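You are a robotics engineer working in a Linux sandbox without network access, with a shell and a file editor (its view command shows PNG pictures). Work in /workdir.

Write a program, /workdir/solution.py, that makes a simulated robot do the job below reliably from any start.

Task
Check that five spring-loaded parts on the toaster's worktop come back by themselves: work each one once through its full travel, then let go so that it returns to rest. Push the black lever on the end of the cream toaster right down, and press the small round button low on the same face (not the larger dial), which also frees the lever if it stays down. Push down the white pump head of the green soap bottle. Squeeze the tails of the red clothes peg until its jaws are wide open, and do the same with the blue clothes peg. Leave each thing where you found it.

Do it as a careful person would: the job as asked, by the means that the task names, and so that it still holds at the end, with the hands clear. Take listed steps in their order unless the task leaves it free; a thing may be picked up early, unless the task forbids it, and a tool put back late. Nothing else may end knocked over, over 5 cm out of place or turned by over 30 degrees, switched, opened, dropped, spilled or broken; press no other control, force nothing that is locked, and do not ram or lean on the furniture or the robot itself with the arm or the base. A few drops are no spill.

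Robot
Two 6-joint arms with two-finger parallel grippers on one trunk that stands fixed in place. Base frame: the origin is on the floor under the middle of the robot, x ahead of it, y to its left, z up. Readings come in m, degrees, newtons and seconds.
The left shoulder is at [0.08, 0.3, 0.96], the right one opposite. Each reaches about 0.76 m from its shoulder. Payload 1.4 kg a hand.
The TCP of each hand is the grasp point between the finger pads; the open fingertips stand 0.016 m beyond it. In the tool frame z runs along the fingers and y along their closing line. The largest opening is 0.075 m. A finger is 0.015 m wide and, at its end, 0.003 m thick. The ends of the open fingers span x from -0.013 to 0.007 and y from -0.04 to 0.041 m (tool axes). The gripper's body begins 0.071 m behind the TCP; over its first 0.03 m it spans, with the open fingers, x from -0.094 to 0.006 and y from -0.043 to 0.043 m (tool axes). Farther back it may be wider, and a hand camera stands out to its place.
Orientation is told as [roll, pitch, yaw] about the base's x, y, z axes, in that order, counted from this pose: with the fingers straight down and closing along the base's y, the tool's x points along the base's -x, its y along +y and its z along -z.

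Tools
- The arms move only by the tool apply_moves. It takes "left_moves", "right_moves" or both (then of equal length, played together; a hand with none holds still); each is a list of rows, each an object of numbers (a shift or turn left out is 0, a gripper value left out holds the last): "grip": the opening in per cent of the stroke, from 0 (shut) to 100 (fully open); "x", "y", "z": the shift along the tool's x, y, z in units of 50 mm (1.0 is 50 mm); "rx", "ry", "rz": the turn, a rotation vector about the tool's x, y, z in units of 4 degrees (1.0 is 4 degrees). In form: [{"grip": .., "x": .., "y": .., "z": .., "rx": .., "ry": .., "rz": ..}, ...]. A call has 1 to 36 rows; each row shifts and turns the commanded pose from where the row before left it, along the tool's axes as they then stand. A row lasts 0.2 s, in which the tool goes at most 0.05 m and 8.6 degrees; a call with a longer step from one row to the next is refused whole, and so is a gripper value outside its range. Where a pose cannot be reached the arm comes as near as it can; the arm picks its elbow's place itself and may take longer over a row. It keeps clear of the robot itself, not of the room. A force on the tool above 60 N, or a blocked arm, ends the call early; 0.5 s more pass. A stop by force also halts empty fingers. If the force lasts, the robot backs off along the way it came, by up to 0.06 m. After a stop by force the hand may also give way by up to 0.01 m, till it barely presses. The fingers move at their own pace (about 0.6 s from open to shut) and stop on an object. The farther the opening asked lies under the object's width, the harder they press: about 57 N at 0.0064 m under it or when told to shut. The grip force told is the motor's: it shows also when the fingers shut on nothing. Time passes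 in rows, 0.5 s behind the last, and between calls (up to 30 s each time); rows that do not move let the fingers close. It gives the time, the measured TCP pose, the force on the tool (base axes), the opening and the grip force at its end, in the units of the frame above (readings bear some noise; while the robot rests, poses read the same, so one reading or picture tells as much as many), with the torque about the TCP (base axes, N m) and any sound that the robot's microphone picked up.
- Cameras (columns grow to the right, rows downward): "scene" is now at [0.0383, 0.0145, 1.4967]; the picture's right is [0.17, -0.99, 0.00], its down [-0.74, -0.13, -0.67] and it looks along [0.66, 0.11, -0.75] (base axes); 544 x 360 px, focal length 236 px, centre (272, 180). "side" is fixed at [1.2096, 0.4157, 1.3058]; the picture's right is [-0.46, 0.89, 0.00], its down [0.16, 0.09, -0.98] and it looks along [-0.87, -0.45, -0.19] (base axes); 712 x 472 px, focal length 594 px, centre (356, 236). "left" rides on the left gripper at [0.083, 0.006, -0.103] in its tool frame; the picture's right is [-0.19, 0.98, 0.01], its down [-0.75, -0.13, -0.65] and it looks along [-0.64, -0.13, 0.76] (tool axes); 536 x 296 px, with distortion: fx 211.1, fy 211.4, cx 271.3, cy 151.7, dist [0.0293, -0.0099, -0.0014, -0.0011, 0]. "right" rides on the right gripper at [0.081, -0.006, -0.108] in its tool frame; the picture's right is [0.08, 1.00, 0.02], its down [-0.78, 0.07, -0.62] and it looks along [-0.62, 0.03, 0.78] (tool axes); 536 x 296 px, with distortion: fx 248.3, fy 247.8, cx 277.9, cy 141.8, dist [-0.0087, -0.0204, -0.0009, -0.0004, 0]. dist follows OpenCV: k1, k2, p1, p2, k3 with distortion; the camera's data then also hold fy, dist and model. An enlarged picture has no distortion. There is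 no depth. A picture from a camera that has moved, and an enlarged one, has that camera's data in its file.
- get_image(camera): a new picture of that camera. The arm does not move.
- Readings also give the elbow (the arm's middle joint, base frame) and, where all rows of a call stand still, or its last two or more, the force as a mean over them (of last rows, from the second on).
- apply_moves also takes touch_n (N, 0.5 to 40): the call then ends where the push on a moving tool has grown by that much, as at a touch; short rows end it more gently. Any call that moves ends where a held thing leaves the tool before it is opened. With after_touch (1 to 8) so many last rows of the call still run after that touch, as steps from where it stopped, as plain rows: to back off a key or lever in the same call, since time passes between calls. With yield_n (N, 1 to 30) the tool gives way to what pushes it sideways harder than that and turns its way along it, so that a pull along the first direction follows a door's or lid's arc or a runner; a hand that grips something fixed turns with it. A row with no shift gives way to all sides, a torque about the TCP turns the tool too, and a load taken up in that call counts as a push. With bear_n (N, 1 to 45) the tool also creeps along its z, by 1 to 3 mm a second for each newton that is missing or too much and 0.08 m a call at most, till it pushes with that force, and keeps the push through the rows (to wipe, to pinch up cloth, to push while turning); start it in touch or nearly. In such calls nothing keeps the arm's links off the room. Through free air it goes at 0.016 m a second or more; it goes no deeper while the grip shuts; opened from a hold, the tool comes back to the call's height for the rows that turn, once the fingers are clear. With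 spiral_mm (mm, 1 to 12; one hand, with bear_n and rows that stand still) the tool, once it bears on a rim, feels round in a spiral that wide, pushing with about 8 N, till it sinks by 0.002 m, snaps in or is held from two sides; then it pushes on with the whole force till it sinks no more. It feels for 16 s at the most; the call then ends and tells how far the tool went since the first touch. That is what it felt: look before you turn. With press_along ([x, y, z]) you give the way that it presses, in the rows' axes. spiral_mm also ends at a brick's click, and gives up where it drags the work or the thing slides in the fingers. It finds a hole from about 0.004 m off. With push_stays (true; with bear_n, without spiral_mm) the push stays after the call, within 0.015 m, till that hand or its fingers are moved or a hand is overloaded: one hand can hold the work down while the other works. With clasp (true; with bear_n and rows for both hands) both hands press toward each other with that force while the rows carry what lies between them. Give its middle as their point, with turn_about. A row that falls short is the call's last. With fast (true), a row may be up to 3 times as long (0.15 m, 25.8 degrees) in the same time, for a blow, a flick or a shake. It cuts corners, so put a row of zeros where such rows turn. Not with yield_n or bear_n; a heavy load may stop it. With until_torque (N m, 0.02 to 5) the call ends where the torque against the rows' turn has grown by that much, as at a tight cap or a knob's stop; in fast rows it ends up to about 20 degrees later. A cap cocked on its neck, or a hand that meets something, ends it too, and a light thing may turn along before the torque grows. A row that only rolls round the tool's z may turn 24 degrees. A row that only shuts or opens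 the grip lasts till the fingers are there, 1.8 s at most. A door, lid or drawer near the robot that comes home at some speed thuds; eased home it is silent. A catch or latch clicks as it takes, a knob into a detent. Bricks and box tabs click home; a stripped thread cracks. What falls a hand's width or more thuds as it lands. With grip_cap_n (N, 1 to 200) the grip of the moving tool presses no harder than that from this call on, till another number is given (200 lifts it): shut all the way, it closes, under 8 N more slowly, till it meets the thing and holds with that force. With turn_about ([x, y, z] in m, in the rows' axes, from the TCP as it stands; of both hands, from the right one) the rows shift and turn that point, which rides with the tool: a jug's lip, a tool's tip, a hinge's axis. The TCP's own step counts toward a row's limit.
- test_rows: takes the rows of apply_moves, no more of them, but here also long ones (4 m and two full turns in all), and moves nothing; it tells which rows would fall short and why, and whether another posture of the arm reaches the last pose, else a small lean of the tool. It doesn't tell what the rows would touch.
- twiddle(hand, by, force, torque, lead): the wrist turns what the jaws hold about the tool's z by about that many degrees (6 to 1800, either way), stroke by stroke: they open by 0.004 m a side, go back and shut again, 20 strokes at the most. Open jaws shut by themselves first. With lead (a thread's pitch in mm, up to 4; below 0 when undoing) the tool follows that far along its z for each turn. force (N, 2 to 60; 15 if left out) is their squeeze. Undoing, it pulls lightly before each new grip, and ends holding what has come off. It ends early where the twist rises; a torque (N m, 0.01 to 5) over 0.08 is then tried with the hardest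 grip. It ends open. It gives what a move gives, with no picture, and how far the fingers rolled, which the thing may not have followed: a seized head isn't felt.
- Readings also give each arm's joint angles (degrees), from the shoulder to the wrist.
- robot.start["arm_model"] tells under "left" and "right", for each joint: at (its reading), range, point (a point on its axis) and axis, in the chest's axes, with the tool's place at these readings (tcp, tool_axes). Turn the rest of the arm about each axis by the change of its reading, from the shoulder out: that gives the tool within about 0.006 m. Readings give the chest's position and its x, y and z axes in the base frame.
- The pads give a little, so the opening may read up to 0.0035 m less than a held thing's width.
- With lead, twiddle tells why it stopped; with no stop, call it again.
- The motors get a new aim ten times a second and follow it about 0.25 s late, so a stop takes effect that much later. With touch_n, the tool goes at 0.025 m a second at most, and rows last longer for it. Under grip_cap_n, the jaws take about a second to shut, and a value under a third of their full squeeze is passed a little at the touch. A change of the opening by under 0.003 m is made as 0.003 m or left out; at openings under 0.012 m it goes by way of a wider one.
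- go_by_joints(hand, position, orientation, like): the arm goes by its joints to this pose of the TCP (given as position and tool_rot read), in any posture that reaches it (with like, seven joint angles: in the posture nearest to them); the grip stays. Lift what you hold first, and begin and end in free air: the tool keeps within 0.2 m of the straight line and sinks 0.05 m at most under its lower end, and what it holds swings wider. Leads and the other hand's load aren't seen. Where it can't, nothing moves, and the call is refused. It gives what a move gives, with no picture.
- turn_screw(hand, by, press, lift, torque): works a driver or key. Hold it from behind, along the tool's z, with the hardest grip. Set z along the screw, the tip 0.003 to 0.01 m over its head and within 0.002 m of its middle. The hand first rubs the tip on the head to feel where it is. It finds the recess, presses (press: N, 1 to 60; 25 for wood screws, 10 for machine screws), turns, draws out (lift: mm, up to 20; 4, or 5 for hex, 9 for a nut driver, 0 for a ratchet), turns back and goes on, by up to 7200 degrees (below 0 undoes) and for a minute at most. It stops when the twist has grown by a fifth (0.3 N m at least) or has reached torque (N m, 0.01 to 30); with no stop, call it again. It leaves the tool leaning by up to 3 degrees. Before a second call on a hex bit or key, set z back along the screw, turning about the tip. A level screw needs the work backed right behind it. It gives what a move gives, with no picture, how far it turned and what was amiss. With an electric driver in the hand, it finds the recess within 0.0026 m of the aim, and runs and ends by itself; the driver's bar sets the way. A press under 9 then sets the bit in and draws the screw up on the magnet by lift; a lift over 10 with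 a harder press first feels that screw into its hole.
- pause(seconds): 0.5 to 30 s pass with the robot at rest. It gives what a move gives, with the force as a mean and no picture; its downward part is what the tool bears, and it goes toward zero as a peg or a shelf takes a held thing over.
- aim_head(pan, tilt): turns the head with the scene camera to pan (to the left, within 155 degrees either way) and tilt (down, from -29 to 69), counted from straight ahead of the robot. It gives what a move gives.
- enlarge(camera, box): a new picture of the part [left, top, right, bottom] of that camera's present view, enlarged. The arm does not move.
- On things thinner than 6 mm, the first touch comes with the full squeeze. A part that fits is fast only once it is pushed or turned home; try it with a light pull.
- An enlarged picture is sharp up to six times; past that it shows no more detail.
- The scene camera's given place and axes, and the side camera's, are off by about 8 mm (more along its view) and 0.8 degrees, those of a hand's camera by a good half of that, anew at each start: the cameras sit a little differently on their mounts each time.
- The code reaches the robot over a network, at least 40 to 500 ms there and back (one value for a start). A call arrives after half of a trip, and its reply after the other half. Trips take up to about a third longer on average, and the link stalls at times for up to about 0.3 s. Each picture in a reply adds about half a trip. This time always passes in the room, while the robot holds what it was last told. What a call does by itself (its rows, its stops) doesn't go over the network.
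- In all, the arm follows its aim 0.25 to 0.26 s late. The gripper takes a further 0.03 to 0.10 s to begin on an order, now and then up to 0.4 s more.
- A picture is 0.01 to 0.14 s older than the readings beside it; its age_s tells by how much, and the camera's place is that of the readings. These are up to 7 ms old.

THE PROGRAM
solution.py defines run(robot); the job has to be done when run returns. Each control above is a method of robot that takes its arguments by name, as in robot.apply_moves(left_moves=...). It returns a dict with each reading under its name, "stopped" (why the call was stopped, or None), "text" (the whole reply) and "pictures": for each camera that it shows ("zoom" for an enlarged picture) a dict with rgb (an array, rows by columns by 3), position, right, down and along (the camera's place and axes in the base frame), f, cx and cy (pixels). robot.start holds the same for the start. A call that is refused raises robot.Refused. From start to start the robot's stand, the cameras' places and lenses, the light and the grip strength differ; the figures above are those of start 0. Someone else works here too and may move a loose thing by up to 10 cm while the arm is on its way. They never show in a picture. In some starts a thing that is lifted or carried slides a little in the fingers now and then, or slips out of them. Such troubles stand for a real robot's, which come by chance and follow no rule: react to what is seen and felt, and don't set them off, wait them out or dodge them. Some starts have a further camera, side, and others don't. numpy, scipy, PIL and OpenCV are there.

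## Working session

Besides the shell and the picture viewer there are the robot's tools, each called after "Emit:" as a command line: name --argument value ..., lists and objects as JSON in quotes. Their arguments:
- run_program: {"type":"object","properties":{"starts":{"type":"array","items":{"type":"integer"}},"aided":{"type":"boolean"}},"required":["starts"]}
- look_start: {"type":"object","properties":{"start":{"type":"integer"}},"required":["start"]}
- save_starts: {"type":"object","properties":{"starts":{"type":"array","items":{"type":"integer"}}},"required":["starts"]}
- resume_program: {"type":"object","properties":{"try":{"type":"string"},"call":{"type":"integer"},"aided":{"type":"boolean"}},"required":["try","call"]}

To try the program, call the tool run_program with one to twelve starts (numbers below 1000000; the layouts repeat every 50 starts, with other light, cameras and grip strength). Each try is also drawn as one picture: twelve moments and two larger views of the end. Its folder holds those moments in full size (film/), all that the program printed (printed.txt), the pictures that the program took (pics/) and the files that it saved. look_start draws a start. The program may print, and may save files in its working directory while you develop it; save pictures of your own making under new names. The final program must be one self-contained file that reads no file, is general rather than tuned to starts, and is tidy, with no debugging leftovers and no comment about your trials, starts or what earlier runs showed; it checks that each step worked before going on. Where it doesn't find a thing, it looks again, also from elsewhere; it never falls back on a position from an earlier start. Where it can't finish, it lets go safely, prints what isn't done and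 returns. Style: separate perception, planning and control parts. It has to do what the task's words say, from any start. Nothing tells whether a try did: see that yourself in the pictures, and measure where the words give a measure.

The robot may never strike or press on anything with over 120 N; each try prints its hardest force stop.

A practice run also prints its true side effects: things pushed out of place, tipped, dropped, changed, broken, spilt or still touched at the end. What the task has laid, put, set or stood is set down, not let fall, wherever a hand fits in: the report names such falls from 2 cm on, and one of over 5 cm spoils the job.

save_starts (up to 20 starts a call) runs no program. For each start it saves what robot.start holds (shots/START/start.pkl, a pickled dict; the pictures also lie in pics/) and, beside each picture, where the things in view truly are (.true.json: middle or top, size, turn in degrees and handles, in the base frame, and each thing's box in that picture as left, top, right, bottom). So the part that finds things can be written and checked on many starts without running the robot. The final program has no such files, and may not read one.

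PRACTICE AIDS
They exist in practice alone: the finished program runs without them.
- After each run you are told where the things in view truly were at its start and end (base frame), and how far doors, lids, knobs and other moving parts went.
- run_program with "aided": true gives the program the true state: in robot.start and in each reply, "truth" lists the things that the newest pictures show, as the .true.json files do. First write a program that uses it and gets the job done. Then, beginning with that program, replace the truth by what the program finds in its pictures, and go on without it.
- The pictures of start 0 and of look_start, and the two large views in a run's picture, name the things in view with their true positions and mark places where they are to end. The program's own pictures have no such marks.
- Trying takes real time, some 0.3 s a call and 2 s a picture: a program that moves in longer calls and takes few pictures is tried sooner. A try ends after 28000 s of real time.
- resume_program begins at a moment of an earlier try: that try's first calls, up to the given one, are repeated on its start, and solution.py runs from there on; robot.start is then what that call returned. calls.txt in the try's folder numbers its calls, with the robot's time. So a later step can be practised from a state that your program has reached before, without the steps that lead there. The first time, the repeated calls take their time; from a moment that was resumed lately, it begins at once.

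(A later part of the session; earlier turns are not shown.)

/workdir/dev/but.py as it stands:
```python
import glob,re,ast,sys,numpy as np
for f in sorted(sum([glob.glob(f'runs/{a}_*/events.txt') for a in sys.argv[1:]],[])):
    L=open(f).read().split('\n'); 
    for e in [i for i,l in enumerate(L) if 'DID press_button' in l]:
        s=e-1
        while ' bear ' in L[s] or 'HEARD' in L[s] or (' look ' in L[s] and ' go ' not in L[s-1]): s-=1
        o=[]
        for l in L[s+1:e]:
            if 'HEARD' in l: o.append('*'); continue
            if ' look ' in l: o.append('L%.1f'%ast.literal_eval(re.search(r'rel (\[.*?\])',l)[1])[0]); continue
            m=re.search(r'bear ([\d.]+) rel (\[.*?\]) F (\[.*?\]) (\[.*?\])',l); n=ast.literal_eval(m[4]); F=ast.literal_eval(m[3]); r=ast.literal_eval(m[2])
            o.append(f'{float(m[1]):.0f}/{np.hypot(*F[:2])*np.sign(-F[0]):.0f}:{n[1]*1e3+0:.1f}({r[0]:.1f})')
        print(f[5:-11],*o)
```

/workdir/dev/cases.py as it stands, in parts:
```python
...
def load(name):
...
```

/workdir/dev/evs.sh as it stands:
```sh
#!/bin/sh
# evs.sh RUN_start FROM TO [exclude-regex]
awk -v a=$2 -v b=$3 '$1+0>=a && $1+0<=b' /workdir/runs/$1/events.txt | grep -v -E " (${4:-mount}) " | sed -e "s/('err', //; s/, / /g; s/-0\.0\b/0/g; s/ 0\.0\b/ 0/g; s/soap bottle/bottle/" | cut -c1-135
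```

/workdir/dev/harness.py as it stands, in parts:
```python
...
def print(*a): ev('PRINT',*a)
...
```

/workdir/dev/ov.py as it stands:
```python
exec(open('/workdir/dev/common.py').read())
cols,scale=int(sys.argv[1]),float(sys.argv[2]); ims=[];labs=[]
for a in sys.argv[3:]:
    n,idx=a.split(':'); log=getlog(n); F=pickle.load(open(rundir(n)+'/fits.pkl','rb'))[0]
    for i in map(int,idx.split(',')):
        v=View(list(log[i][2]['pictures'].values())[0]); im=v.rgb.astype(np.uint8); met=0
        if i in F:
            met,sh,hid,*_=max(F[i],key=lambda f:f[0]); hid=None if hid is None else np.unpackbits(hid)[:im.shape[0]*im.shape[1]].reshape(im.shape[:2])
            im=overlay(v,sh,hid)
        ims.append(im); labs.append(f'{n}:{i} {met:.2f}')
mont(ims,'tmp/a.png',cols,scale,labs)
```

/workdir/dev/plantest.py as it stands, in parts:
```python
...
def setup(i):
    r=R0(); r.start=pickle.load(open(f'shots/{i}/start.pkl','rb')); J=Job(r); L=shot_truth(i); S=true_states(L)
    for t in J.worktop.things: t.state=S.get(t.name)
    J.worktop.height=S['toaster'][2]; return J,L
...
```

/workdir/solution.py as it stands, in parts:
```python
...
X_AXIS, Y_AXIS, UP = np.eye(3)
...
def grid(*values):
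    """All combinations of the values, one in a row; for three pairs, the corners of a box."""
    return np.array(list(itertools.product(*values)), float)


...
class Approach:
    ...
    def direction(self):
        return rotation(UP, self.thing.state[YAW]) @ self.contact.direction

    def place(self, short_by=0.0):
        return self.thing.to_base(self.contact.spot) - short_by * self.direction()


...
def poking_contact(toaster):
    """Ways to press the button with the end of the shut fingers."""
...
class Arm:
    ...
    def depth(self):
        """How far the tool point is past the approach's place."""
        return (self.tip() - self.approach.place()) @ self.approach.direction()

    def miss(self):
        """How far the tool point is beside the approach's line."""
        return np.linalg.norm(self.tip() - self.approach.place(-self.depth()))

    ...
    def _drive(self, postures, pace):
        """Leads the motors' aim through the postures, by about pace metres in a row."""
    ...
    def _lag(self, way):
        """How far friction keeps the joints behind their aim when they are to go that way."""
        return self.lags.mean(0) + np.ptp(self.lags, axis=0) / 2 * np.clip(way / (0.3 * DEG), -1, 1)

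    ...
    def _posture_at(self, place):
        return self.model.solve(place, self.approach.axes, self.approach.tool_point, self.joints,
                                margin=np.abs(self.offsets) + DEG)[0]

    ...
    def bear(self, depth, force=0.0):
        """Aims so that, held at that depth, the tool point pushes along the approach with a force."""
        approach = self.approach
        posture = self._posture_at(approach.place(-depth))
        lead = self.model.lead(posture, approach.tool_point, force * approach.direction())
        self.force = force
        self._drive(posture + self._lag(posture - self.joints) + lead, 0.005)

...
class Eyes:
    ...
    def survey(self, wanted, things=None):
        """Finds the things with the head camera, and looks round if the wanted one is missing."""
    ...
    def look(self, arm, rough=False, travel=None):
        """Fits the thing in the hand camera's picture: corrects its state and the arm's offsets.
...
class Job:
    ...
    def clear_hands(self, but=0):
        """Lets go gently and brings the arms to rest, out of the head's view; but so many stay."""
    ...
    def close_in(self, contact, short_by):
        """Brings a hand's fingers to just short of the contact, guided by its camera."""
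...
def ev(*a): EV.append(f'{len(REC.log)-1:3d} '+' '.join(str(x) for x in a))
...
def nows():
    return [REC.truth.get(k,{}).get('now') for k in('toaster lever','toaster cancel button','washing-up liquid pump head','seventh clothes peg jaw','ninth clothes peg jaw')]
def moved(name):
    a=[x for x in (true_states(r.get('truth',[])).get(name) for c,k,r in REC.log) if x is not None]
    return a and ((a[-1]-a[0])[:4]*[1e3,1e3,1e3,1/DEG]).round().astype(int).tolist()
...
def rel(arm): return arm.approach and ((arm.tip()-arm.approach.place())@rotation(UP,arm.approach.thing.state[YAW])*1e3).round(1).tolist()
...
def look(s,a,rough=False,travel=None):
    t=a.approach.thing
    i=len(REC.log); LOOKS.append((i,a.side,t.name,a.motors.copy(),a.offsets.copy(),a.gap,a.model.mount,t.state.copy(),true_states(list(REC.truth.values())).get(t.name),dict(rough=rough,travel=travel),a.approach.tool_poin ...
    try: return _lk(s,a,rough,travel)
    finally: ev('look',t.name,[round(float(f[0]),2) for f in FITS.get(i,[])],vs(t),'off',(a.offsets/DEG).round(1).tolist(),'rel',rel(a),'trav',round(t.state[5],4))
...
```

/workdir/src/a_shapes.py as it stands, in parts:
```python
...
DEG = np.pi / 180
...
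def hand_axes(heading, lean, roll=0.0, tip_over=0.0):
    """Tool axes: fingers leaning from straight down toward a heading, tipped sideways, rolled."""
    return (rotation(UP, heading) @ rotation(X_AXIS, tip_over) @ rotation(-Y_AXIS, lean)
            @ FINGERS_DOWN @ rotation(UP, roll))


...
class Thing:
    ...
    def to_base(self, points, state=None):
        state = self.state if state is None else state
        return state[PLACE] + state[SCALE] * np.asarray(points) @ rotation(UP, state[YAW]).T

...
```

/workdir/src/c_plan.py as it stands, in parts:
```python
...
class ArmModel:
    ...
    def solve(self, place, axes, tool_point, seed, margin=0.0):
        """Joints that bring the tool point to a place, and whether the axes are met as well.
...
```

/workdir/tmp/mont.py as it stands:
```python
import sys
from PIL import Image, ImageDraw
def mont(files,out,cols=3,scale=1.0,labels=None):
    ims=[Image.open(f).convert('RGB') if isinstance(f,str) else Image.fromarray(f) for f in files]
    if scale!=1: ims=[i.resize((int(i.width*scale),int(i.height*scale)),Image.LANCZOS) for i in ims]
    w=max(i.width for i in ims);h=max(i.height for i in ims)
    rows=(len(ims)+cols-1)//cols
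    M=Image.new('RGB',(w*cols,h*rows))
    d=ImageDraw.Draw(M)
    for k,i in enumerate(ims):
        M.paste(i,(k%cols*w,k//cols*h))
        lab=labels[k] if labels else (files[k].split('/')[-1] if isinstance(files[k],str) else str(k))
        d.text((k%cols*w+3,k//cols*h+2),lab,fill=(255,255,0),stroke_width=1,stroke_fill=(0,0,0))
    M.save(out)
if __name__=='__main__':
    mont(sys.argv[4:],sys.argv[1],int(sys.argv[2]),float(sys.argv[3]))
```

```bash
cd /workdir && grep -E "bear|HEARD" runs/022_start3/events.txt | sed -e "s/, / /g; s/-0\.0\b/0/g; s/ 0\.0\b/ 0/g" | cut -c1-120 | head -40; python3 dev/but.py 015 016 017 018 019 | cut -c1-220
```

```text
 25 bear 0 rel [-1.2 1.2 0.4] F [-3.7 0 0.8] [0 0 0 0 0] [0 0 0 0]
 26 bear 1.0 rel [-0.9 1.5 -0.9] F [-3.9 -0.3 0.4] [0 0 0 0 0] [0 0 0 0]
 27 bear 3.0 rel [0.3 0.2 -0.4] F [-1.0 3.3 -0.3] [0 0 0 0 0] [0 0 0 0]
 28 bear 5.0 rel [1.2 0 -0.1] F [-3.7 4.6 -1.3] [0 0 0 0 0] [0 0 0 0]
 29 bear 7.0 rel [2.1 -0.4 0] F [-6.2 5.1 0.4] [0 0.0001 0 0 0] [0 0 0 0]
 30 bear 9.0 rel [3.0 -0.8 0] F [-6.9 7.7 -0.4] [0 0.0003 0 0 0] [0 0 0 0]
 31 bear 11.0 rel [3.9 -0.8 0] F [-7.2 11.5 1.3] [0 0.0007 0 0 0] [0 0 0 0]
 32 HEARD/STOP click None
 32 bear 13.0 rel [4.7 -1.4 -0.3] F [-10.8 9.7 -0.1] [0 0.0009 0 0 0] [0 0 0 0]
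 33 bear 15.0 rel [7.1 -1.4 -0.1] F [-12.4 9.9 -0.2] [0 0.001 0 0 0] [1 -1 0 0]
 34 bear 17.0 rel [48.5 -27.3 9.7] F [-8.1 0.3 -1.3] [0 0 0 0 0] [30 -29 0 -2]
 35 bear 12.2 rel [68.8 -22.8 15.9] F [-12.9 3.2 2.7] [0 0 0 0 0] [46 -41 0 -3]
 36 bear 8.2 rel [70.1 4.6 9.8] F [-11.2 4.1 0.3] [0 0 0 0 0] [47 -39 0 -4]
 37 bear 4.8 rel [68.2 3.7 4.5] F [-3.9 4.1 2.8] [0 0 0 0 0] [47 -39 0 -4]
 38 bear 1.9 rel [67.5 3.3 3.7] F [-0.2 2.1 0.7] [0 0 0 0 0] [47 -39 0 -4]
 39 bear 0 rel [65.8 2.6 3.0] F [2.1 1.8 1.4] [0 0 0 0 0] [47 -39 0 -4]
015_start0
015_start0 * 0/10:0.7(-1.0) 1/7:1.6(0.4) 2/12:2.0(1.0) 3/3:2.0(1.5) 4/4:2.0(1.7)
015_start2 0/11:0.2(-0.2) 1/5:0.6(0.5) * 2/9:1.6(1.8) 3/11:2.0(2.4) 4/9:2.0(2.4) 5/9:2.0(2.5) 6/11:2.0(2.6)
015_start3 0/12:0.0(-0.7) 1/11:0.1(-0.5) 2/12:0.1(-0.4) 3/12:0.1(-0.0) 4/13:0.4(0.4) * 5/14:0.6(1.1) 6/18:0.6(1.3) 7/19:0.9(1.7) 8/21:1.1(2.1) 9/23:1.3(2.6) 10/21:1.1(2.9) 11/21:1.1(3.4)
015_start6 0/9:0.0(0.1) * 1/11:1.2(1.4) 2/12:2.0(2.4) 3/11:2.0(2.8) 4/9:2.0(3.0)
015_start7 0/13:0.0(0.2) 1/8:0.0(0.3) * 2/10:0.6(1.1) * 3/7:1.3(2.0) 4/12:1.6(2.3) 5/15:2.0(2.9) 6/9:2.0(3.3) 7/8:2.0(3.2) 8/7:2.0(3.4)
015_start8 * 0/-3:1.4(0.2) 1/9:2.0(0.9) 2/10:2.0(1.2) 3/5:2.0(1.4) 4/4:2.0(1.8)
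019_start0 0/3:0.0(0.9) * 1/7:1.2(3.2) 2/3:2.0(4.4) 3/-4:0.1(4.7) 4/10:0.0(4.6)
019_start10 0/-2:0.0(1.1) 1/-7:0.1(2.1) 2/2:0.6(3.0) * 3/4:1.1(3.9) 4/9:1.7(4.7) 5/6:1.9(4.8) 6/7:2.0(5.8) 7/7:2.0(5.8) 8/7:2.0(6.8)
019_start13 0/8:0.3(0.6) * 1/8:1.9(2.4) 2/9:2.0(2.7) 3/7:2.0(3.0) 4/8:2.0(3.1)
019_start7 0/7:0.0(0.4) 1/10:0.6(1.3) * 2/11:0.9(2.0) 3/19:1.6(2.5) 4/9:2.0(3.1) 5/11:2.0(3.1) 6/13:2.0(3.6)
```

View /workdir/start0/pics/000_scene.png

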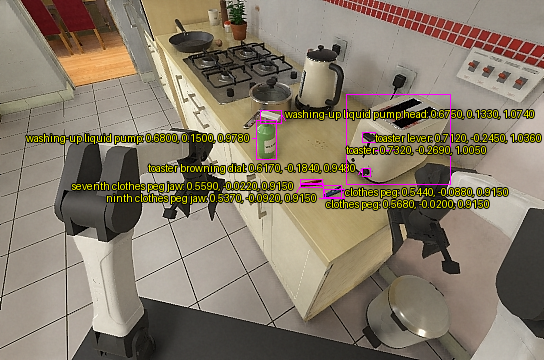

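```bash
cd /workdir && python3 dev/ov.py 2 0.8 23s3:66,107 && sh dev/evs.sh 023_start3 170 222 "mount|head|go|grip"
```

```text
170 bear 1.4 rel [2.8 0.4 -1.4] F [1.1 -1.3 2.0] [0 0 0 0 0] [11 -9 0 -2]
171 bear 0 rel [0.8 -1.4 -0.7] F [-1.5 0.1 -1.9] [0 0 0 0 0] [11 -9 0 -2]
180 plan toaster 3.7 [-60 55 90] tipover 55 askew 35
180 plan toaster 2.6 [-10 65 -45] tipover -40 askew -44
183 look toaster [0.93] [0.8 -0.3 -5.0 -0.6 0 0]) off [0.1 0.5 0.5 -0.7 -0.8 -0.9] rel [-64.2 -43.6 11.1] trav 0
185 look toaster [0.92] [0.9 0.9 -4.0 -0.8 0 0]) off [0.1 0.5 0.6 -1.2 -0.5 -1.1] rel [-21.7 -1.7 -1.5] trav 0
187 look toaster [0.96] [1.2 1.3 -4.1 -0.8 0 0]) off [0.1 0.5 0.6 -1.2 -0.4 -1.2] rel [-6.5 -1.8 -0.2] trav 0
188 bear 0 rel [-1.4 -0.9 -2.5] F [-4.2 -1.3 -0.6] [0 0 0 0 0] [11 -9 0 -2]
189 bear 3.0 rel [-0.2 0.2 -1.2] F [-3.8 1.2 -1.2] [0 0 0 0 0] [11 -9 0 -2]
190 bear 6.0 rel [6.5 -2.8 -0.5] F [-2.5 3.4 -0.8] [0 0 0 0 0] [14 -14 0 -2]
191 bear 9.0 rel [28.4 -8.9 6.4] F [-4.9 5.0 0.9] [0 0 0 0 0] [26 -26 0 -3]
191 DID press_button toaster None [('r' 9.0 0 [28.4 -8.9 6.4])] [0 0 0 0 0]
192 bear 5.4 rel [33.9 0.1 7.4] F [-6.9 2.2 1.5] [0 0 0 0 0] [28 -30 0 -3]
193 bear 2.4 rel [33.7 0.7 6.8] F [-7.0 1.4 0.8] [0 0 0 0 0] [28 -30 0 -3]
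194 bear 0 rel [32.3 1.5 6.7] F [-6.4 -1.2 1.3] [0 0 0 0 0] [28 -30 0 -3]
203 plan toaster 2.2 [-60 70 75] tipover 65 askew 21
203 plan toaster 3.5 [-30 65 -45] tipover -40 askew -34
206 look toaster [0.99] [11.0 -3.9 -7.2 -0.9 0 0]) off [0.5 0.2 0.6 -2.7 -0.1 0.4] rel [-47.6 -66.1 39.8] trav 0
208 look toaster [1.0] [11.1 -3.5 -7.0 -1.0 0 0]) off [0.5 0.2 0.6 -2.8 0.2 0.2] rel [-21.0 0.8 0.6] trav 0
210 look toaster [1.0] [10.3 -4.7 -7.1 -0.9 0 0]) off [0.4 0.2 0.6 -2.7 0.3 0.3] rel [-6.8 4.2 0.6] trav 0
212 look toaster [1.0] [10.0 -4.7 -7.0 -0.9 0 0]) off [0.4 0.3 0.6 -2.7 0.4 0.4] rel [-6.2 2.3 1.2] trav 0
214 look toaster [1.0] [10.0 -4.7 -7.0 -0.9 0 0]) off [0.4 0.3 0.6 -2.7 0.4 0.4] rel [-6.2 2.3 1.2] trav 0
216 look toaster [1.0] [10.0 -4.7 -7.0 -0.9 0 0]) off [0.4 0.3 0.6 -2.7 0.4 0.4] rel [-6.2 2.3 1.2] trav 0
218 look toaster [1.0] [10.0 -4.6 -7.0 -0.9 0 0]) off [0.4 0.3 0.6 -2.7 0.4 0.4] rel [-6.2 2.3 1.2] trav 0
219 bear 0 rel [-0.7 1.9 -3.0] F [-7.1 6.8 -0.2] [0 0 0 0 0] [28 -30 0 -3]
220 bear 3.0 rel [-0.1 2.0 -2.3] F [-7.7 6.2 -0.9] [0 0 0 0 0] [28 -30 0 -3]
221 bear 6.0 rel [9.8 -6.1 19.0] F [-3.5 4.0 0.9] [0 0 0 0 0] [32 -31 0 -4]
221 DID press_button toaster None [('l' 6.0 0 [9.8 -6.1 19.0])] [0 0 0 0 0]
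222 bear 2.9 rel [14.1 -2.5 19.9] F [-10.3 6.8 1.4] [0 0 0 0 0] [34 -33 0 -4]
```

View /workdir/tmp/a.png

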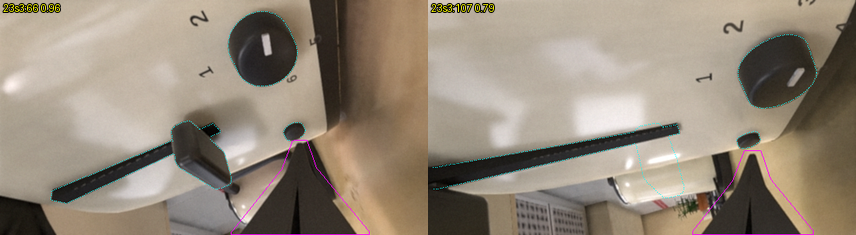

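```bash
cd /workdir && cat > tmp/tt.py <<'E'
import pickle,sys,numpy as np
L=pickle.load(open(f'runs/{sys.argv[1]}/log.pkl','rb'))
for i in range(int(sys.argv[2]),int(sys.argv[3])+1):
    n,k,r=L[i]; T={t['name']:t for t in r.get('truth',[])}
    t=T.get('toaster',{}); b=T.get('toaster cancel button',{})
    side='left' if 'left_moves' in k else 'right'
    print(i,n,side,len(k.get(side+'_moves',[])),r.get('time_s'),list(r.get('pictures',{})),t.get('centre'),t.get('yaw'),b.get('now'),r.get(side+'_joint angles'))
E
python3 tmp/tt.py 023_start3 186 193; python3 tmp/tt.py 022_start3 25 35; ls runs/023_start3; grep -h -i -E "button" runs/023_start3/*.txt | grep -v -E "^ *[0-9]+ " | head -5 | cut -c1-400
```

```text
186 apply_moves right 4 304.2 [] [0.638, -0.298, 1.01] -142.0 -0.0 [27.9, 23.3, 0.0, 104.7, -7.4, 124.6, -25.8]
187 enlarge right 0 None ['zoom'] [0.638, -0.298, 1.01] -142.0 -0.0 None
188 apply_moves right 3 305.9 [] [0.638, -0.298, 1.01] -142.0 -0.0 [27.0, 23.6, 0.0, 104.5, -7.5, 123.2, -26.1]
189 apply_moves right 6 307.8 [] [0.638, -0.298, 1.01] -142.0 -0.0 [26.9, 23.8, 0.0, 103.9, -7.1, 123.2, -26.2]
190 apply_moves right 5 309.5 [] [0.641, -0.303, 1.01] -142.0 -0.0 [26.2, 23.8, 0.0, 103.9, -7.2, 123.5, -26.4]
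191 apply_moves right 6 311.3 [] [0.651, -0.316, 1.01] -143.0 -0.0 [24.0, 23.9, 0.0, 103.4, -8.2, 124.2, -27.8]
192 apply_moves right 6 313.2 [] [0.653, -0.32, 1.01] -143.0 -0.0 [22.8, 24.6, 0.0, 102.3, -9.0, 120.8, -28.6]
193 apply_moves right 5 314.9 [] [0.653, -0.32, 1.01] -143.0 -0.0 [22.7, 24.6, 0.0, 102.3, -8.9, 120.2, -29.0]
25 apply_moves right 3 32.2 [] [0.631, -0.286, 1.01] -140.0 -0.0 [32.8, 28.2, 0.0, 102.6, -10.1, 138.1, -34.7]
26 apply_moves right 3 33.5 [] [0.631, -0.286, 1.01] -140.0 -0.0 [32.8, 28.5, 0.0, 102.4, -10.0, 138.2, -34.8]
27 apply_moves right 4 34.9 [] [0.631, -0.286, 1.01] -140.0 -0.0 [32.7, 28.5, 0.0, 102.2, -9.5, 138.5, -34.8]
28 apply_moves right 3 36.2 [] [0.631, -0.286, 1.01] -140.0 -0.0 [32.6, 28.5, 0.0, 102.2, -9.6, 138.5, -34.9]
29 apply_moves right 3 37.4 [] [0.631, -0.286, 1.01] -140.0 0.0001 [32.5, 28.5, 0.0, 102.2, -9.6, 138.5, -35.0]
30 apply_moves right 3 38.7 [] [0.631, -0.286, 1.01] -140.0 0.0003 [32.4, 28.5, 0.0, 102.2, -9.6, 138.5, -35.0]
31 apply_moves right 3 40.0 [] [0.631, -0.286, 1.01] -140.0 0.0007 [32.3, 28.5, 0.0, 102.5, -10.3, 138.4, -35.6]
32 apply_moves right 3 41.2 [] [0.631, -0.286, 1.01] -140.0 0.0009 [32.2, 28.5, 0.0, 102.5, -10.2, 138.4, -35.5]
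33 apply_moves right 3 42.5 [] [0.632, -0.287, 1.01] -140.0 0.001 [31.9, 28.6, 0.0, 102.3, -10.2, 138.3, -35.5]
34 apply_moves right 4 43.9 [] [0.657, -0.318, 1.01] -142.0 -0.0 [27.5, 28.6, 0.0, 102.1, -11.2, 142.1, -37.0]
35 apply_moves right 7 46.0 [] [0.671, -0.331, 1.01] -143.0 -0.0 [25.0, 29.3, 0.0, 100.6, -13.1, 139.3, -40.2]
calls.txt
events.txt
film
film.png
fits.pkl
log.pkl
pics
printed.txt
solution.py
```

```bash
cd /workdir && cat dev/build.sh && cat > dev/x2.py <<'E'

def exp_button(s, toaster):
    for label,extra,slant,step in (('V2',0.002,0,2),('V1',0,0,2),('V3',0,0.4,2),('V4',0,0.7,2),('V1',0,0,2)):
        s.clear_hands(); s.tried_axes=[]; s.eyes.survey(toaster,[toaster])
        arm=s.close_in(poking_contact(toaster),0.006); ap=arm.approach
        ev('VARIANT',label); arm.bear(0.001); m0=np.array(moved('toaster'))
        for F in range(step,34,step):
            posture=arm._posture_at(ap.place(-arm.depth()-extra))
            lead=arm.model.lead(posture,ap.tool_point,F*(ap.direction()-slant*UP))
            arm._drive(posture+arm._lag(posture-arm.joints)+lead,0.005)
            ev('X',F,rel(arm),REC.last[arm.side+'_ft_force'],nows()[1],(np.array(moved('toaster'))-m0).tolist())
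            if np.abs(np.array(moved('toaster'))-m0).max()>=2 or nows()[1]>=0.002 or arm.miss()>0.012: break
        arm.bear(arm.depth()-0.002)
Job.press_button=exp_button
E
sh dev/build.sh button && cat dev/x2.py >> solution.py
```

```text
#!/bin/sh
# build.sh final | build.sh [step words to keep]
cd /workdir; cat src/*.py > solution.py
[ "$1" = final ] || { echo "ONLY='$*'.split()" >> solution.py; cat dev/harness.py >> solution.py; }
python3 -c "import solution"
```

Emit:
run_program --starts '[3]' --aided true

```text
start 3: the program ran to its end; ended at 206 s after 128 calls; force stops 0; side effects: toaster was pushed out of place; picture: runs/024_start3/film.png
truly, at the start (base frame, m): toaster lever middle [0.611, -0.262, 1.041], slid to -0.0 (shut 0.0, open 0.076); washing-up liquid pump head middle [0.533, 0.039, 1.079], slid to -0.0 (shut 0.0, open 0.016); seventh clothes peg jaw middle [0.447, 0.02, 0.92], turned to -0.0 degrees (shut 0.0, open 16.0); ninth clothes peg jaw middle [0.431, -0.15, 0.92], turned to -0.0 degrees (shut 0.0, open 16.0); toaster browning dial middle [0.517, -0.198, 0.953], turned to 100.0 degrees (shut 0.0, open 250.0); clothes peg middle [0.436, -0.143, 0.92], turned 60.0 degrees; clothes peg middle [0.455, 0.017, 0.92], turned -11.0 degrees; toaster middle [0.631, -0.286, 1.01], turned -140.0 degrees; washing-up liquid pump middle [0.549, 0.048, 0.982], turned -61.0 degrees; saucepan middle [0.758, 0.255, 0.964], turned -158.0 degrees; hood isolator switch middle [0.64, -0.512, 1.211], turned to 0.0 degrees (shut 0.0, open 50.0); fridge isolator switch middle [0.671, -0.486, 1.211], turned to 0.0 degrees (shut 0.0, open 50.0)
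truly, at the end (base frame, m): toaster lever middle [0.649, -0.309, 1.041], slid to -0.0 (shut 0.0, open 0.076); toaster cancel button middle [0.61, -0.206, 0.953], slid to -0.0 (shut 0.0, open 0.002); washing-up liquid pump head middle [0.533, 0.039, 1.079], slid to -0.0 (shut 0.0, open 0.016); seventh clothes peg jaw middle [0.447, 0.02, 0.92], turned to -0.0 degrees (shut 0.0, open 16.0); ninth clothes peg jaw middle [0.431, -0.15, 0.92], turned to -0.0 degrees (shut 0.0, open 16.0); toaster browning dial middle [0.56, -0.238, 0.953], turned to 100.0 degrees (shut 0.0, open 250.0); clothes peg middle [0.436, -0.143, 0.92], turned 60.0 degrees; toaster middle [0.667, -0.334, 1.01], turned -144.0 degrees; hood isolator switch middle [0.64, -0.512, 1.211], turned to 0.0 degrees (shut 0.0, open 50.0); washing-up liquid pump middle [0.549, 0.048, 0.982], turned -61.0 degrees; fridge isolator switch middle [0.671, -0.486, 1.211], turned to 0.0 degrees (shut 0.0, open 50.0); clothes peg middle [0.455, 0.017, 0.92], turned -11.0 degrees; oven isolator switch middle [0.701, -0.46, 1.211], turned to 0.0 degrees (shut 0.0, open 50.0); dishwasher isolator switch middle [0.732, -0.434, 1.211], turned to 0.0 degrees (shut 0.0, open 50.0)
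truly, parts that move: toaster lever slides from 0 (shut) to 76 (open) mm: -0 at the start, -0 to -0 on the way, -0 at the end; washing-up liquid pump head slides from 0 (shut) to 16 (open) mm: -0 at the start, -0 to -0 on the way, -0 at the end; seventh clothes peg jaw turns from 0 (shut) to 16 (open) degrees: -0 at the start, -0 to -0 on the way, -0 at the end; ninth clothes peg jaw turns from 0 (shut) to 16 (open) degrees: -0 at the start, -0 to -0 on the way, -0 at the end; toaster browning dial turns from 0 (shut) to 250 (open) degrees: 100 at the start, 100 to 100 on the way, 100 at the end; hood isolator switch turns from 0 (shut) to 50 (open) degrees: 0 at the start, 0 to 0 on the way, 0 at the end; fridge isolator switch turns from 0 (shut) to 50 (open) degrees: 0 at the start, 0 to 0 on the way, 0 at the end; oven isolator switch turns from 0 (shut) to 50 (open) degrees: 0 at the start, 0 to 0 on the way, 0 at the end
```

```bash
cd /workdir && grep -E " X |HEARD|VARIANT|plan|Err" runs/024_start3/events.txt | sed -e "s/, / /g; s/-0\.0\b/0/g; s/ 0\.0\b/ 0/g" | cut -c1-120
```

```text
 17 plan toaster 0.8 [-30 70 -75] tipover -65 askew -23
 17 plan toaster 0.8 [-20 70 -60] tipover -54 askew -30
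 24 VARIANT V2
 26 X 2 [-0.3 0.6 -0.1] [-8.7 -3.1 0.2] 0 [0 0 0 0]
 27 X 4 [0.4 0.5 -0.2] [-5.1 2.8 0.1] 0 [0 0 0 0]
 28 X 6 [1.2 -0.1 -0.5] [-3.9 4.7 -0.6] 0 [0 0 0 0]
 29 X 8 [2.1 -0.3 -0.2] [-6.0 6.3 1.0] 0.0002 [0 0 0 0]
 30 X 10 [3.0 -0.5 0.3] [-9.8 6.2 0.1] 0.0004 [0 0 0 0]
 31 X 12 [4.1 -1.0 0] [-9.7 8.3 0.3] 0.0007 [0 0 0 0]
 32 HEARD/STOP click None
 32 X 14 [5.0 -1.6 -0.4] [-9.9 12.3 0.4] 0.001 [0 0 0 0]
 33 X 16 [8.7 -1.0 0.5] [-11.9 11.3 -1.2] 0.001 [2 -2 0 0]
 40 plan toaster 0.8 [-30 70 -75] tipover -65 askew -24
 40 plan toaster 0.8 [-20 70 -60] tipover -54 askew -31
 47 VARIANT V1
 49 X 2 [-0.6 0.3 -0.1] [-2.3 1.2 -0.5] 0 [0 0 0 0]
 50 X 4 [0.4 0.1 0.5] [-1.8 3.0 -0.8] 0 [0 0 0 0]
 51 X 6 [1.2 -0.5 -0.6] [-3.5 4.8 -0.2] 0 [0 0 0 0]
 52 X 8 [2.1 -0.9 0.4] [-3.9 7.1 -0.6] 0.0001 [0 0 0 0]
 53 X 10 [3.0 -1.3 -0.3] [-5.9 7.8 0.5] 0.0004 [0 0 0 0]
 54 X 12 [3.9 -1.7 -0.3] [-6.7 9.6 -1.0] 0.0006 [0 0 0 0]
 55 HEARD/STOP click None
 55 X 14 [4.6 -1.8 -0.4] [-11.2 8.7 -0.5] 0.0009 [0 0 0 0]
 56 X 16 [5.7 -2.5 -0.5] [-8.6 14.3 0.3] 0.0012 [0 0 0 0]
 57 X 18 [49.5 -31.7 10.4] [-4.7 3.1 -0.2] 0 [29 -32 0 -2]
 64 plan toaster 0.8 [-30 70 -75] tipover -65 askew -24
 64 plan toaster 0.8 [-30 65 -45] tipover -40 askew -33
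 73 VARIANT V3
 75 X 2 [0.4 -1.6 -1.4] [1.9 2.1 0] 0 [0 0 0 0]
 76 X 4 [1.2 -2.8 -2.8] [-4.4 1.4 -0.1] 0 [0 0 0 0]
 77 X 6 [1.4 -2.8 -6.3] [-7.5 -0.2 1.1] 0 [0 0 0 0]
 78 X 8 [8.8 -7.9 -5.2] [-1.6 4.2 0.9] 0 [6 -4 0 -1]
 85 plan toaster 0.8 [-30 70 -75] tipover -65 askew -24
 85 plan toaster 0.7 [-30 75 -60] tipover -57 askew -24
 92 VARIANT V4
 94 X 2 [-1.3 -0.4 0.9] [-3.5 -0.1 1.2] 0 [0 0 0 0]
 95 X 4 [-0.3 -0.6 1.3] [-4.3 1.7 2.1] 0 [0 0 0 0]
 96 X 6 [0.5 -0.7 0.9] [-7.6 1.7 3.8] 0 [0 0 0 0]
 97 X 8 [4.8 -1.2 -2.6] [-3.6 4.4 4.8] 0 [2 -4 0 0]
104 plan toaster 0.9 [-30 70 -75] tipover -65 askew -24
104 plan toaster 0.7 [-30 75 -60] tipover -57 askew -24
111 VARIANT V1
113 X 2 [-0.7 -0.9 1.2] [-6.1 -1.9 1.1] 0 [0 0 0 0]
114 X 4 [0.3 -1.3 1.9] [-5.0 2.0 1.5] 0 [0 0 0 0]
115 X 6 [1.4 -1.5 1.8] [-6.1 3.0 1.1] 0 [0 0 0 0]
116 X 8 [2.3 -1.2 1.5] [-7.0 5.2 1.3] 0.0001 [1 -1 0 0]
117 X 10 [4.0 -1.6 2.5] [-6.2 8.8 0.2] 0.0004 [1 -1 0 0]
118 X 12 [4.8 -1.8 1.4] [-5.9 10.7 0.9] 0.0006 [1 -1 0 0]
119 HEARD/STOP click None
119 X 14 [5.7 -2.3 1.4] [-11.7 9.5 1.0] 0.0008 [1 -1 0 0]
120 X 16 [8.3 -2.5 1.7] [-9.6 13.0 0.1] 0.0012 [2 -2 0 0]
```

```bash
cd /workdir && cat > dev/x2.py <<'E'

def exp_button(s, toaster):
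    global best_approach
    ba=best_approach
    best_approach=lambda w,m,*a: ba(w,m,*a) if m.tcp[1]>0 else (np.inf,None,None)
    for label,extra,rolls,step in (('V1',0,(-75,),2),('V2',0.002,(-75,),2),('V1',0,(0,),2),('V1',0,(-45,),2),('V1',0,(-90,),2),('V1',0,(45,60,75),2)):
        s.clear_hands(); s.tried_axes=[]; s.eyes.survey(toaster,[toaster])
        c=poking_contact(toaster); roll=grid(range(-60, 41, 10), range(30, 86, 5), range(-90, 91, 15))[:,2]
        c.costs[~np.isin(roll,rolls)]=np.inf
        try: arm=s.close_in(c,0.006)
        except Setback as e: ev('Err',e); continue
        ap=arm.approach
        ev('VARIANT',label,ap.tool_point); arm.bear(0.001); m0=np.array(moved('toaster'))
        for F in range(step,34,step):
            arm.bear(arm.depth()+extra,F)
            ev('X',F,rel(arm),REC.last[arm.side+'_ft_force'],nows()[1],(np.array(moved('toaster'))-m0).tolist())
            if np.abs(np.array(moved('toaster'))-m0).max()>=2 or nows()[1]>=0.002 or arm.miss()>0.012: break
        s.eyes.look(arm)
        arm.bear(arm.depth()-0.002)
Job.press_button=exp_button
E
sh dev/build.sh button && cat dev/x2.py >> solution.py
```

```text
(no output)
```

Emit:
run_program --starts '[3]' --aided true

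```text
start 3: the program ran to its end; ended at 222 s after 139 calls; force stops 0; side effects: none; picture: runs/025_start3/film.png
truly, at the start (base frame, m): toaster lever middle [0.611, -0.262, 1.041], slid to -0.0 (shut 0.0, open 0.076); washing-up liquid pump head middle [0.533, 0.039, 1.079], slid to -0.0 (shut 0.0, open 0.016); seventh clothes peg jaw middle [0.447, 0.02, 0.92], turned to -0.0 degrees (shut 0.0, open 16.0); ninth clothes peg jaw middle [0.431, -0.15, 0.92], turned to -0.0 degrees (shut 0.0, open 16.0); toaster browning dial middle [0.517, -0.198, 0.953], turned to 100.0 degrees (shut 0.0, open 250.0); clothes peg middle [0.436, -0.143, 0.92], turned 60.0 degrees; clothes peg middle [0.455, 0.017, 0.92], turned -11.0 degrees; toaster middle [0.631, -0.286, 1.01], turned -140.0 degrees; washing-up liquid pump middle [0.549, 0.048, 0.982], turned -61.0 degrees; saucepan middle [0.758, 0.255, 0.964], turned -158.0 degrees; hood isolator switch middle [0.64, -0.512, 1.211], turned to 0.0 degrees (shut 0.0, open 50.0); fridge isolator switch middle [0.671, -0.486, 1.211], turned to 0.0 degrees (shut 0.0, open 50.0)
truly, at the end (base frame, m): toaster lever middle [0.628, -0.283, 1.041], slid to -0.0 (shut 0.0, open 0.076); toaster cancel button middle [0.587, -0.181, 0.953], slid to -0.0 (shut 0.0, open 0.002); washing-up liquid pump head middle [0.533, 0.039, 1.079], slid to -0.0 (shut 0.0, open 0.016); seventh clothes peg jaw middle [0.447, 0.02, 0.92], turned to -0.0 degrees (shut 0.0, open 16.0); ninth clothes peg jaw middle [0.431, -0.15, 0.92], turned to -0.0 degrees (shut 0.0, open 16.0); toaster browning dial middle [0.537, -0.215, 0.953], turned to 100.0 degrees (shut 0.0, open 250.0); clothes peg middle [0.436, -0.143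, 0.92], turned 60.0 degrees; toaster middle [0.647, -0.307, 1.01], turned -142.0 degrees; hood isolator switch middle [0.64, -0.512, 1.211], turned to 0.0 degrees (shut 0.0, open 50.0); washing-up liquid pump middle [0.549, 0.048, 0.982], turned -61.0 degrees; fridge isolator switch middle [0.671, -0.486, 1.211], turned to 0.0 degrees (shut 0.0, open 50.0); clothes peg middle [0.455, 0.017, 0.92], turned -11.0 degrees; oven isolator switch middle [0.701, -0.46, 1.211], turned to 0.0 degrees (shut 0.0, open 50.0); dishwasher isolator switch middle [0.732, -0.434, 1.211], turned to 0.0 degrees (shut 0.0, open 50.0)
truly, parts that move: toaster lever slides from 0 (shut) to 76 (open) mm: -0 at the start, -0 to -0 on the way, -0 at the end; washing-up liquid pump head slides from 0 (shut) to 16 (open) mm: -0 at the start, -0 to -0 on the way, -0 at the end; seventh clothes peg jaw turns from 0 (shut) to 16 (open) degrees: -0 at the start, -0 to -0 on the way, -0 at the end; ninth clothes peg jaw turns from 0 (shut) to 16 (open) degrees: -0 at the start, -0 to -0 on the way, -0 at the end; toaster browning dial turns from 0 (shut) to 250 (open) degrees: 100 at the start, 100 to 100 on the way, 100 at the end; hood isolator switch turns from 0 (shut) to 50 (open) degrees: 0 at the start, 0 to 0 on the way, 0 at the end; fridge isolator switch turns from 0 (shut) to 50 (open) degrees: 0 at the start, 0 to 0 on the way, 0 at the end; oven isolator switch turns from 0 (shut) to 50 (open) degrees: 0 at the start, 0 to 0 on the way, 0 at the end
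```

```bash
cd /workdir && grep -E -A1 " X |VARIANT|plan|Err" runs/025_start3/events.txt | grep -E " X |HEARD|VARIANT|plan|Err|look" | sed -e "s/, / /g; s/-0\.0\b/0/g; s/ 0\.0\b/ 0/g" | cut -c1-140
```

```text
 17 plan toaster 0.8 [-30 70 -75] tipover -65 askew -23
 24 VARIANT V1 [0.0042 0.     0.0159]
 26 X 2 [-0.3 -0.4 -1.3] [-1.4 1.8 0.5] 0 [0 0 0 0]
 27 X 4 [0.1 -0.7 -0.5] [-0.1 1.3 0] 0 [0 0 0 0]
 28 X 6 [0.6 -1.8 0.4] [-6.4 6.7 0.1] 0 [0 0 0 0]
 29 X 8 [1.0 -1.8 1.4] [-6.8 7.7 -0.6] 0 [0 0 0 0]
 30 X 10 [1.3 -2.0 2.1] [-10.7 10.2 -1.7] 0.0002 [0 0 0 0]
 31 X 12 [2.0 -1.9 3.0] [-11.5 12.0 0.8] 0.0006 [0 0 0 0]
 32 HEARD/STOP click None
 32 X 14 [2.6 -1.5 3.5] [-11.7 11.9 2.2] 0.0009 [0 0 0 0]
 33 X 16 [2.9 -1.5 -0.3] [-15.1 14.7 -0.2] 0.0011 [0 0 0 0]
 34 X 18 [4.9 -1.8 5.9] [-9.6 11.3 0.2] 0.001 [1 -1 0 0]
 35 X 20 [17.5 -6.1 31.3] [-7.2 8.2 -1.6] 0 [7 -6 0 -1]
 36 look toaster [0.94] ('err' [11.6 -4.3 -0.5 0.3 0 0]) off [0.3 0.2 0.5 -3.7 0.8 0.2] rel [7.3 -5.0 29.1] trav 0
 43 plan toaster 0.8 [-30 70 -75] tipover -65 askew -24
 50 VARIANT V2 [0.0044 0.     0.0159]
 52 X 2 [0.5 -0.3 -3.0] [-7.0 6.3 0] 0 [0 0 0 0]
 53 X 4 [3.1 -0.2 2.7] [-6.9 7.2 0.5] 0 [1 -2 0 0]
 54 look toaster [0.96] ('err' [11.2 -5.3 -2.8 -0.4 0 0]) off [0.4 0.4 0.6 -4.3 0.5 0] rel [-0.2 1.6 2.1] trav 0
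 61 Err no hand gets at the toaster
 63 plan toaster 2.2 [-20 60 -45] tipover -38 askew -42
 78 VARIANT V1 [0.0016 0.     0.0159]
 80 X 2 [0.2 2.1 -3.5] [12.0 -11.3 0.8] 0 [0 0 0 0]
 81 X 4 [0.3 -6.0 -4.5] [-9.2 8.8 -1.9] 0 [0 0 0 0]
 82 X 6 [2.7 -2.3 -3.7] [3.9 -4.0 1.2] 0 [0 -1 0 0]
 83 X 8 [5.6 -6.7 -4.7] [-9.0 7.8 -2.5] 0 [2 -4 0 0]
 84 look toaster [1.0] ('err' [7.1 -8.5 -3.0 -0.2 0 0]) off [0.2 0.4 0.6 -4.1 1.5 0.5] rel [0.8 8.8 -5.7] trav 0
 91 plan toaster 1.2 [-20 70 -90] tipover -70 askew -17
 98 VARIANT V1 [0.0059 0.     0.0158]
100 X 2 [0.4 -2.3 0.8] [0.8 -1.0 -0.6] 0 [0 0 0 0]
101 X 4 [0.7 -3.5 0] [-6.8 5.9 0.5] 0 [0 0 0 0]
102 X 6 [7.6 -3.8 18.6] [-5.2 4.7 -0.8] 0 [1 -1 0 0]
103 look toaster [0.9] ('err' [9.8 -5.8 -4.1 -0.1 0 0]) off [0.5 0.3 0.7 -4.1 0.8 0.3] rel [4.9 -1.2 18.3] trav 0
110 plan toaster 3.9 [-60 60 75] tipover 57 askew 31
125 VARIANT V1 [0.0006 0.     0.0159]
127 X 2 [-0.9 0.3 -5.3] [1.0 -0.1 -1.3] 0 [0 0 0 0]
128 X 4 [-0.1 -1.1 -1.7] [-1.6 2.0 -1.6] 0 [0 0 0 0]
129 X 6 [1.5 -1.1 1.0] [-12.6 11.8 -2.3] 0 [1 -1 0 0]
130 X 8 [7.1 -0.7 10.2] [0.5 0.3 0.3] 0 [3 -4 0 0]
131 look toaster [1.0] ('err' [10.1 -5.6 -5.8 -0.5 0 0]) off [0.5 0.2 0.7 -2.7 0.8 0.5] rel [0.8 0.4 8.2] trav 0
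```

```bash
cd /workdir && cat dev/plantest.py; cat dev/common.py | head -40
```

```text
exec(open('/workdir/dev/common.py').read())
import time
class R0: pass
def hlr(R):
    z=R[:,2]; h=np.arctan2(z[1],z[0]); l=np.arccos(-z[2]); r=rotation_vector(hand_axes(h,l).T@R)[2]; return np.round(np.array([h,l,r])/DEG).astype(int)
PG=grid((0, 180), range(-25, 26, 5), range(-28, 45, 4),range(-20, 21, 4)).astype(int)
def setup(i):
    r=R0(); r.start=pickle.load(open(f'shots/{i}/start.pkl','rb')); J=Job(r); L=shot_truth(i); S=true_states(L)
    for t in J.worktop.things: t.state=S.get(t.name)
    J.worktop.height=S['toaster'][2]; return J,L
if __name__=='__main__':
  for i in map(int,sys.argv[2:]):
    J,L=setup(i); W=J.worktop; T=W.toaster; B=W.bottle
    C={'l':leaning_contact(T,T.SPOTS[0],T.PART,T.STROKE),'h':leaning_contact(T,T.TOP_SPOT,T.TOP,0.001),'b':poking_contact(T),'p':leaning_contact(B,B.SPOTS[0],B.PART,B.STROKE)}|{k:pinching_contact(p) for k,p in zip('ru',W.pegs) if p.state is not None}
    for k,c in C.items():
        if k not in sys.argv[1]: continue
        T.state[5]=0.076*(k in 'bh'); t0=time.time()
        P=[(*best_approach(W,a.model,a.rest,c,[]),a) for a in J.arms if not(k=='b' and W.busy_arm and a is held)]; cost,ap,q,a=min(P,key=lambda p:p[0])
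        if not np.isfinite(cost): print(i,k,'NONE'); continue
        qe,_=a.model.solve(ap.place(-c.stroke),ap.axes,ap.tool_point,q)
        path=route(W,a.model,a.rest,q,c.gap)
        sh=a.model.share_in_view(q[None],c.thing.marks(c.thing.state[5]),c.gap)[0]
        d=hlr(ap.axes) if k in 'lbph' else PG[np.abs(c.axes-ap.axes).sum((1,2)).argmin()]
        print(i,k,a.side[0],f'{cost:.1f}',d,np.round(qe/DEG).astype(int),'room',[int(1e3*x) for x in(W.clearance(a.model,qe,c.gap,c.thing),W.clearance(a.model,q,c.gap),W.clearance(a.model,path,c.gap).min())],'S',a.model.strength(qe,ap.tool_point,ap.direction()),f'view {sh:.1f}')
        W.busy_arm=a.model.balls(qe,0) if k=='h' else None; held=a
import sys,glob,pickle,json
sys.path.insert(0,'/workdir/tmp')
from mont import mont
exec(compile(''.join(open(f).read() for f in sorted(glob.glob('/workdir/src/*.py'))),'solution.py','exec'))
np.set_printoptions(precision=3,suppress=True,linewidth=200)
def getlog(n): return pickle.load(open(rundir(n)+'/log.pkl','rb'))
def overlay(view,shapes,hidden=None,img=None):
    im=np.ascontiguousarray((view.rgb if img is None else img).astype(np.uint8))
    if not isinstance(shapes[0],list): shapes=[shapes]
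    z=np.zeros(im.shape[:2],np.uint8)
    b,n,_,_=match_outline([z.astype(np.float32)]*len(shapes),shapes,z if hidden is None else hidden,3)
    for u,v in np.round(b@np.vstack(sum(shapes,[]))).astype(int): im[v,u]=(0,255,255)
    if hidden is not None: cv2.drawContours(im,cv2.findContours(hidden,cv2.RETR_LIST,cv2.CHAIN_APPROX_NONE)[0],-1,(255,0,255),1)
    return im
def raxes(r,s): return Rotation.from_euler('xyz',r[s+'_tool_rot'],degrees=True).as_matrix()@FINGERS_DOWN
def shot_truth(i):
    T={}
    for f in glob.glob(f'/workdir/shots/{i}/pics/*.true.json'):
        for t in json.load(open(f))['things']: T[(t['name'],tuple(t['centre']))]=t
    return list(T.values())
def true_states(L):
    N={t['name']:t for t in L}; S={}
    if 'toaster' in N:
        t=N['toaster']; y=(t['yaw']+90)*DEG
        S['toaster']=np.r_[np.array(t['centre'][:2])-0.135*np.array([np.cos(y),np.sin(y)]),t['foot_top_z'][0],y,1,N['toaster lever']['now'] if 'toaster lever' in N else 0]
    if 'washing-up liquid pump' in N:
        t=N['washing-up liquid pump']; S['soap bottle']=np.r_[t['centre'][:2],t['foot_top_z'][0],(t['yaw']-90)*DEG,1,0]
    for nm,j in(('red peg','seventh clothes peg jaw'),('blue peg','ninth clothes peg jaw')):
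        if j in N:
            c=[t for t in L if t['name']=='clothes peg' and np.linalg.norm(np.array(t['centre'])-N[j]['pivot'])<0.015]
            if c: S[nm]=np.r_[N[j]['pivot'],(c[0]['yaw']-90)*DEG,c[0]['size'][1]/0.072,N[j]['now']*DEG]
    return S
def sdiff(a,b):
    d=a-b; d[3]=(d[3]+np.pi)%(2*np.pi)-np.pi
    return (d*[1e3,1e3,1e3,1/DEG,100,1e3]).round(1)
SHOTS=sorted(int(p.split('/')[-1]) for p in glob.glob('/workdir/shots/*'))
_fit=fit_outline
CALLS=[]
def fit_outline(tone,draw,guess,spread,reach,slack,hidden=None):
    r=_fit(tone,draw,guess,spread,reach,slack,hidden); CALLS[:]=[(tone,draw,guess,spread,hidden,r)]; return r
```

```bash
cd /workdir && cat > tmp/h.py <<'E'
__name__='x'
exec(open('/workdir/dev/plantest.py').read())
for i in range(20):
    J,L=setup(i); W=J.worktop; T=W.toaster; T.state[5]=0.076; a=J.arms[0]; m=a.model
    out=[]
    for spot in ((0.02,0.05,0.19),(0.02,0,0.19),(0.02,-0.05,0.19)):
        p=T.to_base(spot)
        h,l,r=grid(range(-70,-20,4),range(60,101,4),(-90,0,90)).T*DEG
        q,met=m.solve(p,hand_axes(h,l,r),np.array([0,0,0.012]),a.rest,margin=2*DEG)
        out.append((int(1e3*np.linalg.norm(p-[0.08,0.3,0.96])),int(met.sum()),int(q[met,2].max()/DEG) if met.any() else 0))
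    c=poking_contact(T); P=[best_approach(W,a.model,a.rest,c,[])[0] for a in J.arms]
    print(i,T.state[:3],int(T.state[3]/DEG),out,np.round(P,1))
E
python3 tmp/h.py
```

```text
0 [ 0.642 -0.169  0.91 ] -48 [(772, 0, 0), (764, 33, 40), (759, 66, 45)] [2.1 2.1]
1 [ 0.647 -0.156  0.907] -51 [(771, 0, 0), (759, 61, 44), (751, 106, 51)] [1.2 1.1]
2 [ 0.547 -0.157  0.904] -50 [(692, 318, 80), (686, 337, 83), (683, 351, 85)] [0.8 1.5]
3 [ 0.544 -0.183  0.915] -50 [(709, 267, 73), (704, 284, 76), (703, 289, 77)] [1.5 2. ]
4 [ 0.525 -0.131  0.918] -46 [(659, 379, 92), (656, 387, 94), (656, 389, 94)] [1.  1.3]
5 [ 0.638 -0.159  0.918] -51 [(767, 13, 35), (756, 67, 46), (748, 111, 52)] [2.2 2. ]
6 [ 0.59  -0.177  0.913] -51 [(740, 143, 57), (732, 187, 62), (727, 204, 65)] [0.6 2.3]
7 [ 0.561 -0.186  0.906] -46 [(719, 237, 69), (716, 250, 70), (718, 248, 70)] [0.8 0.8]
8 [ 0.621 -0.186  0.904] -50 [(767, 22, 37), (758, 68, 45), (753, 98, 50)] [2.  1.8]
9 [ 0.601 -0.089  0.909] -40 [(688, 299, 81), (684, 324, 83), (683, 337, 84)] [1.4 1.8]
10 [ 0.565 -0.031  0.916] -38 [(629, 392, 102), (624, 409, 104), (623, 416, 104)] [1. 1.]
11 [ 0.562 -0.105  0.902] -40 [(664, 373, 91), (662, 383, 91), (664, 385, 91)] [2.1 1.2]
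12 [ 0.58  -0.071  0.919] -41 [(665, 348, 90), (659, 371, 92), (658, 380, 93)] [1.  1.2]
13 [ 0.568 -0.161  0.91 ] -47 [(710, 257, 73), (705, 282, 75), (704, 289, 76)] [0.7 1. ]
14 [ 0.61  -0.125  0.9  ] -39 [(713, 241, 71), (711, 261, 72), (712, 268, 72)] [1.2 1.6]
15 [ 0.613 -0.152  0.9  ] -45 [(735, 170, 60), (729, 199, 64), (727, 220, 65)] [1.  1.3]
16 [ 0.6   -0.172  0.91 ] -46 [(740, 144, 57), (735, 173, 60), (734, 183, 62)] [1.9 1.2]
17 [ 0.532 -0.169  0.911] -50 [(690, 319, 81), (685, 335, 83), (684, 338, 84)] [1.1 1.1]
18 [ 0.586 -0.152  0.92 ] -52 [(723, 197, 66), (713, 246, 71), (707, 276, 75)] [0.8 2. ]
19 [ 0.577 -0.103  0.908] -47 [(682, 325, 84), (674, 358, 87), (669, 373, 89)] [1.  1.9]
```

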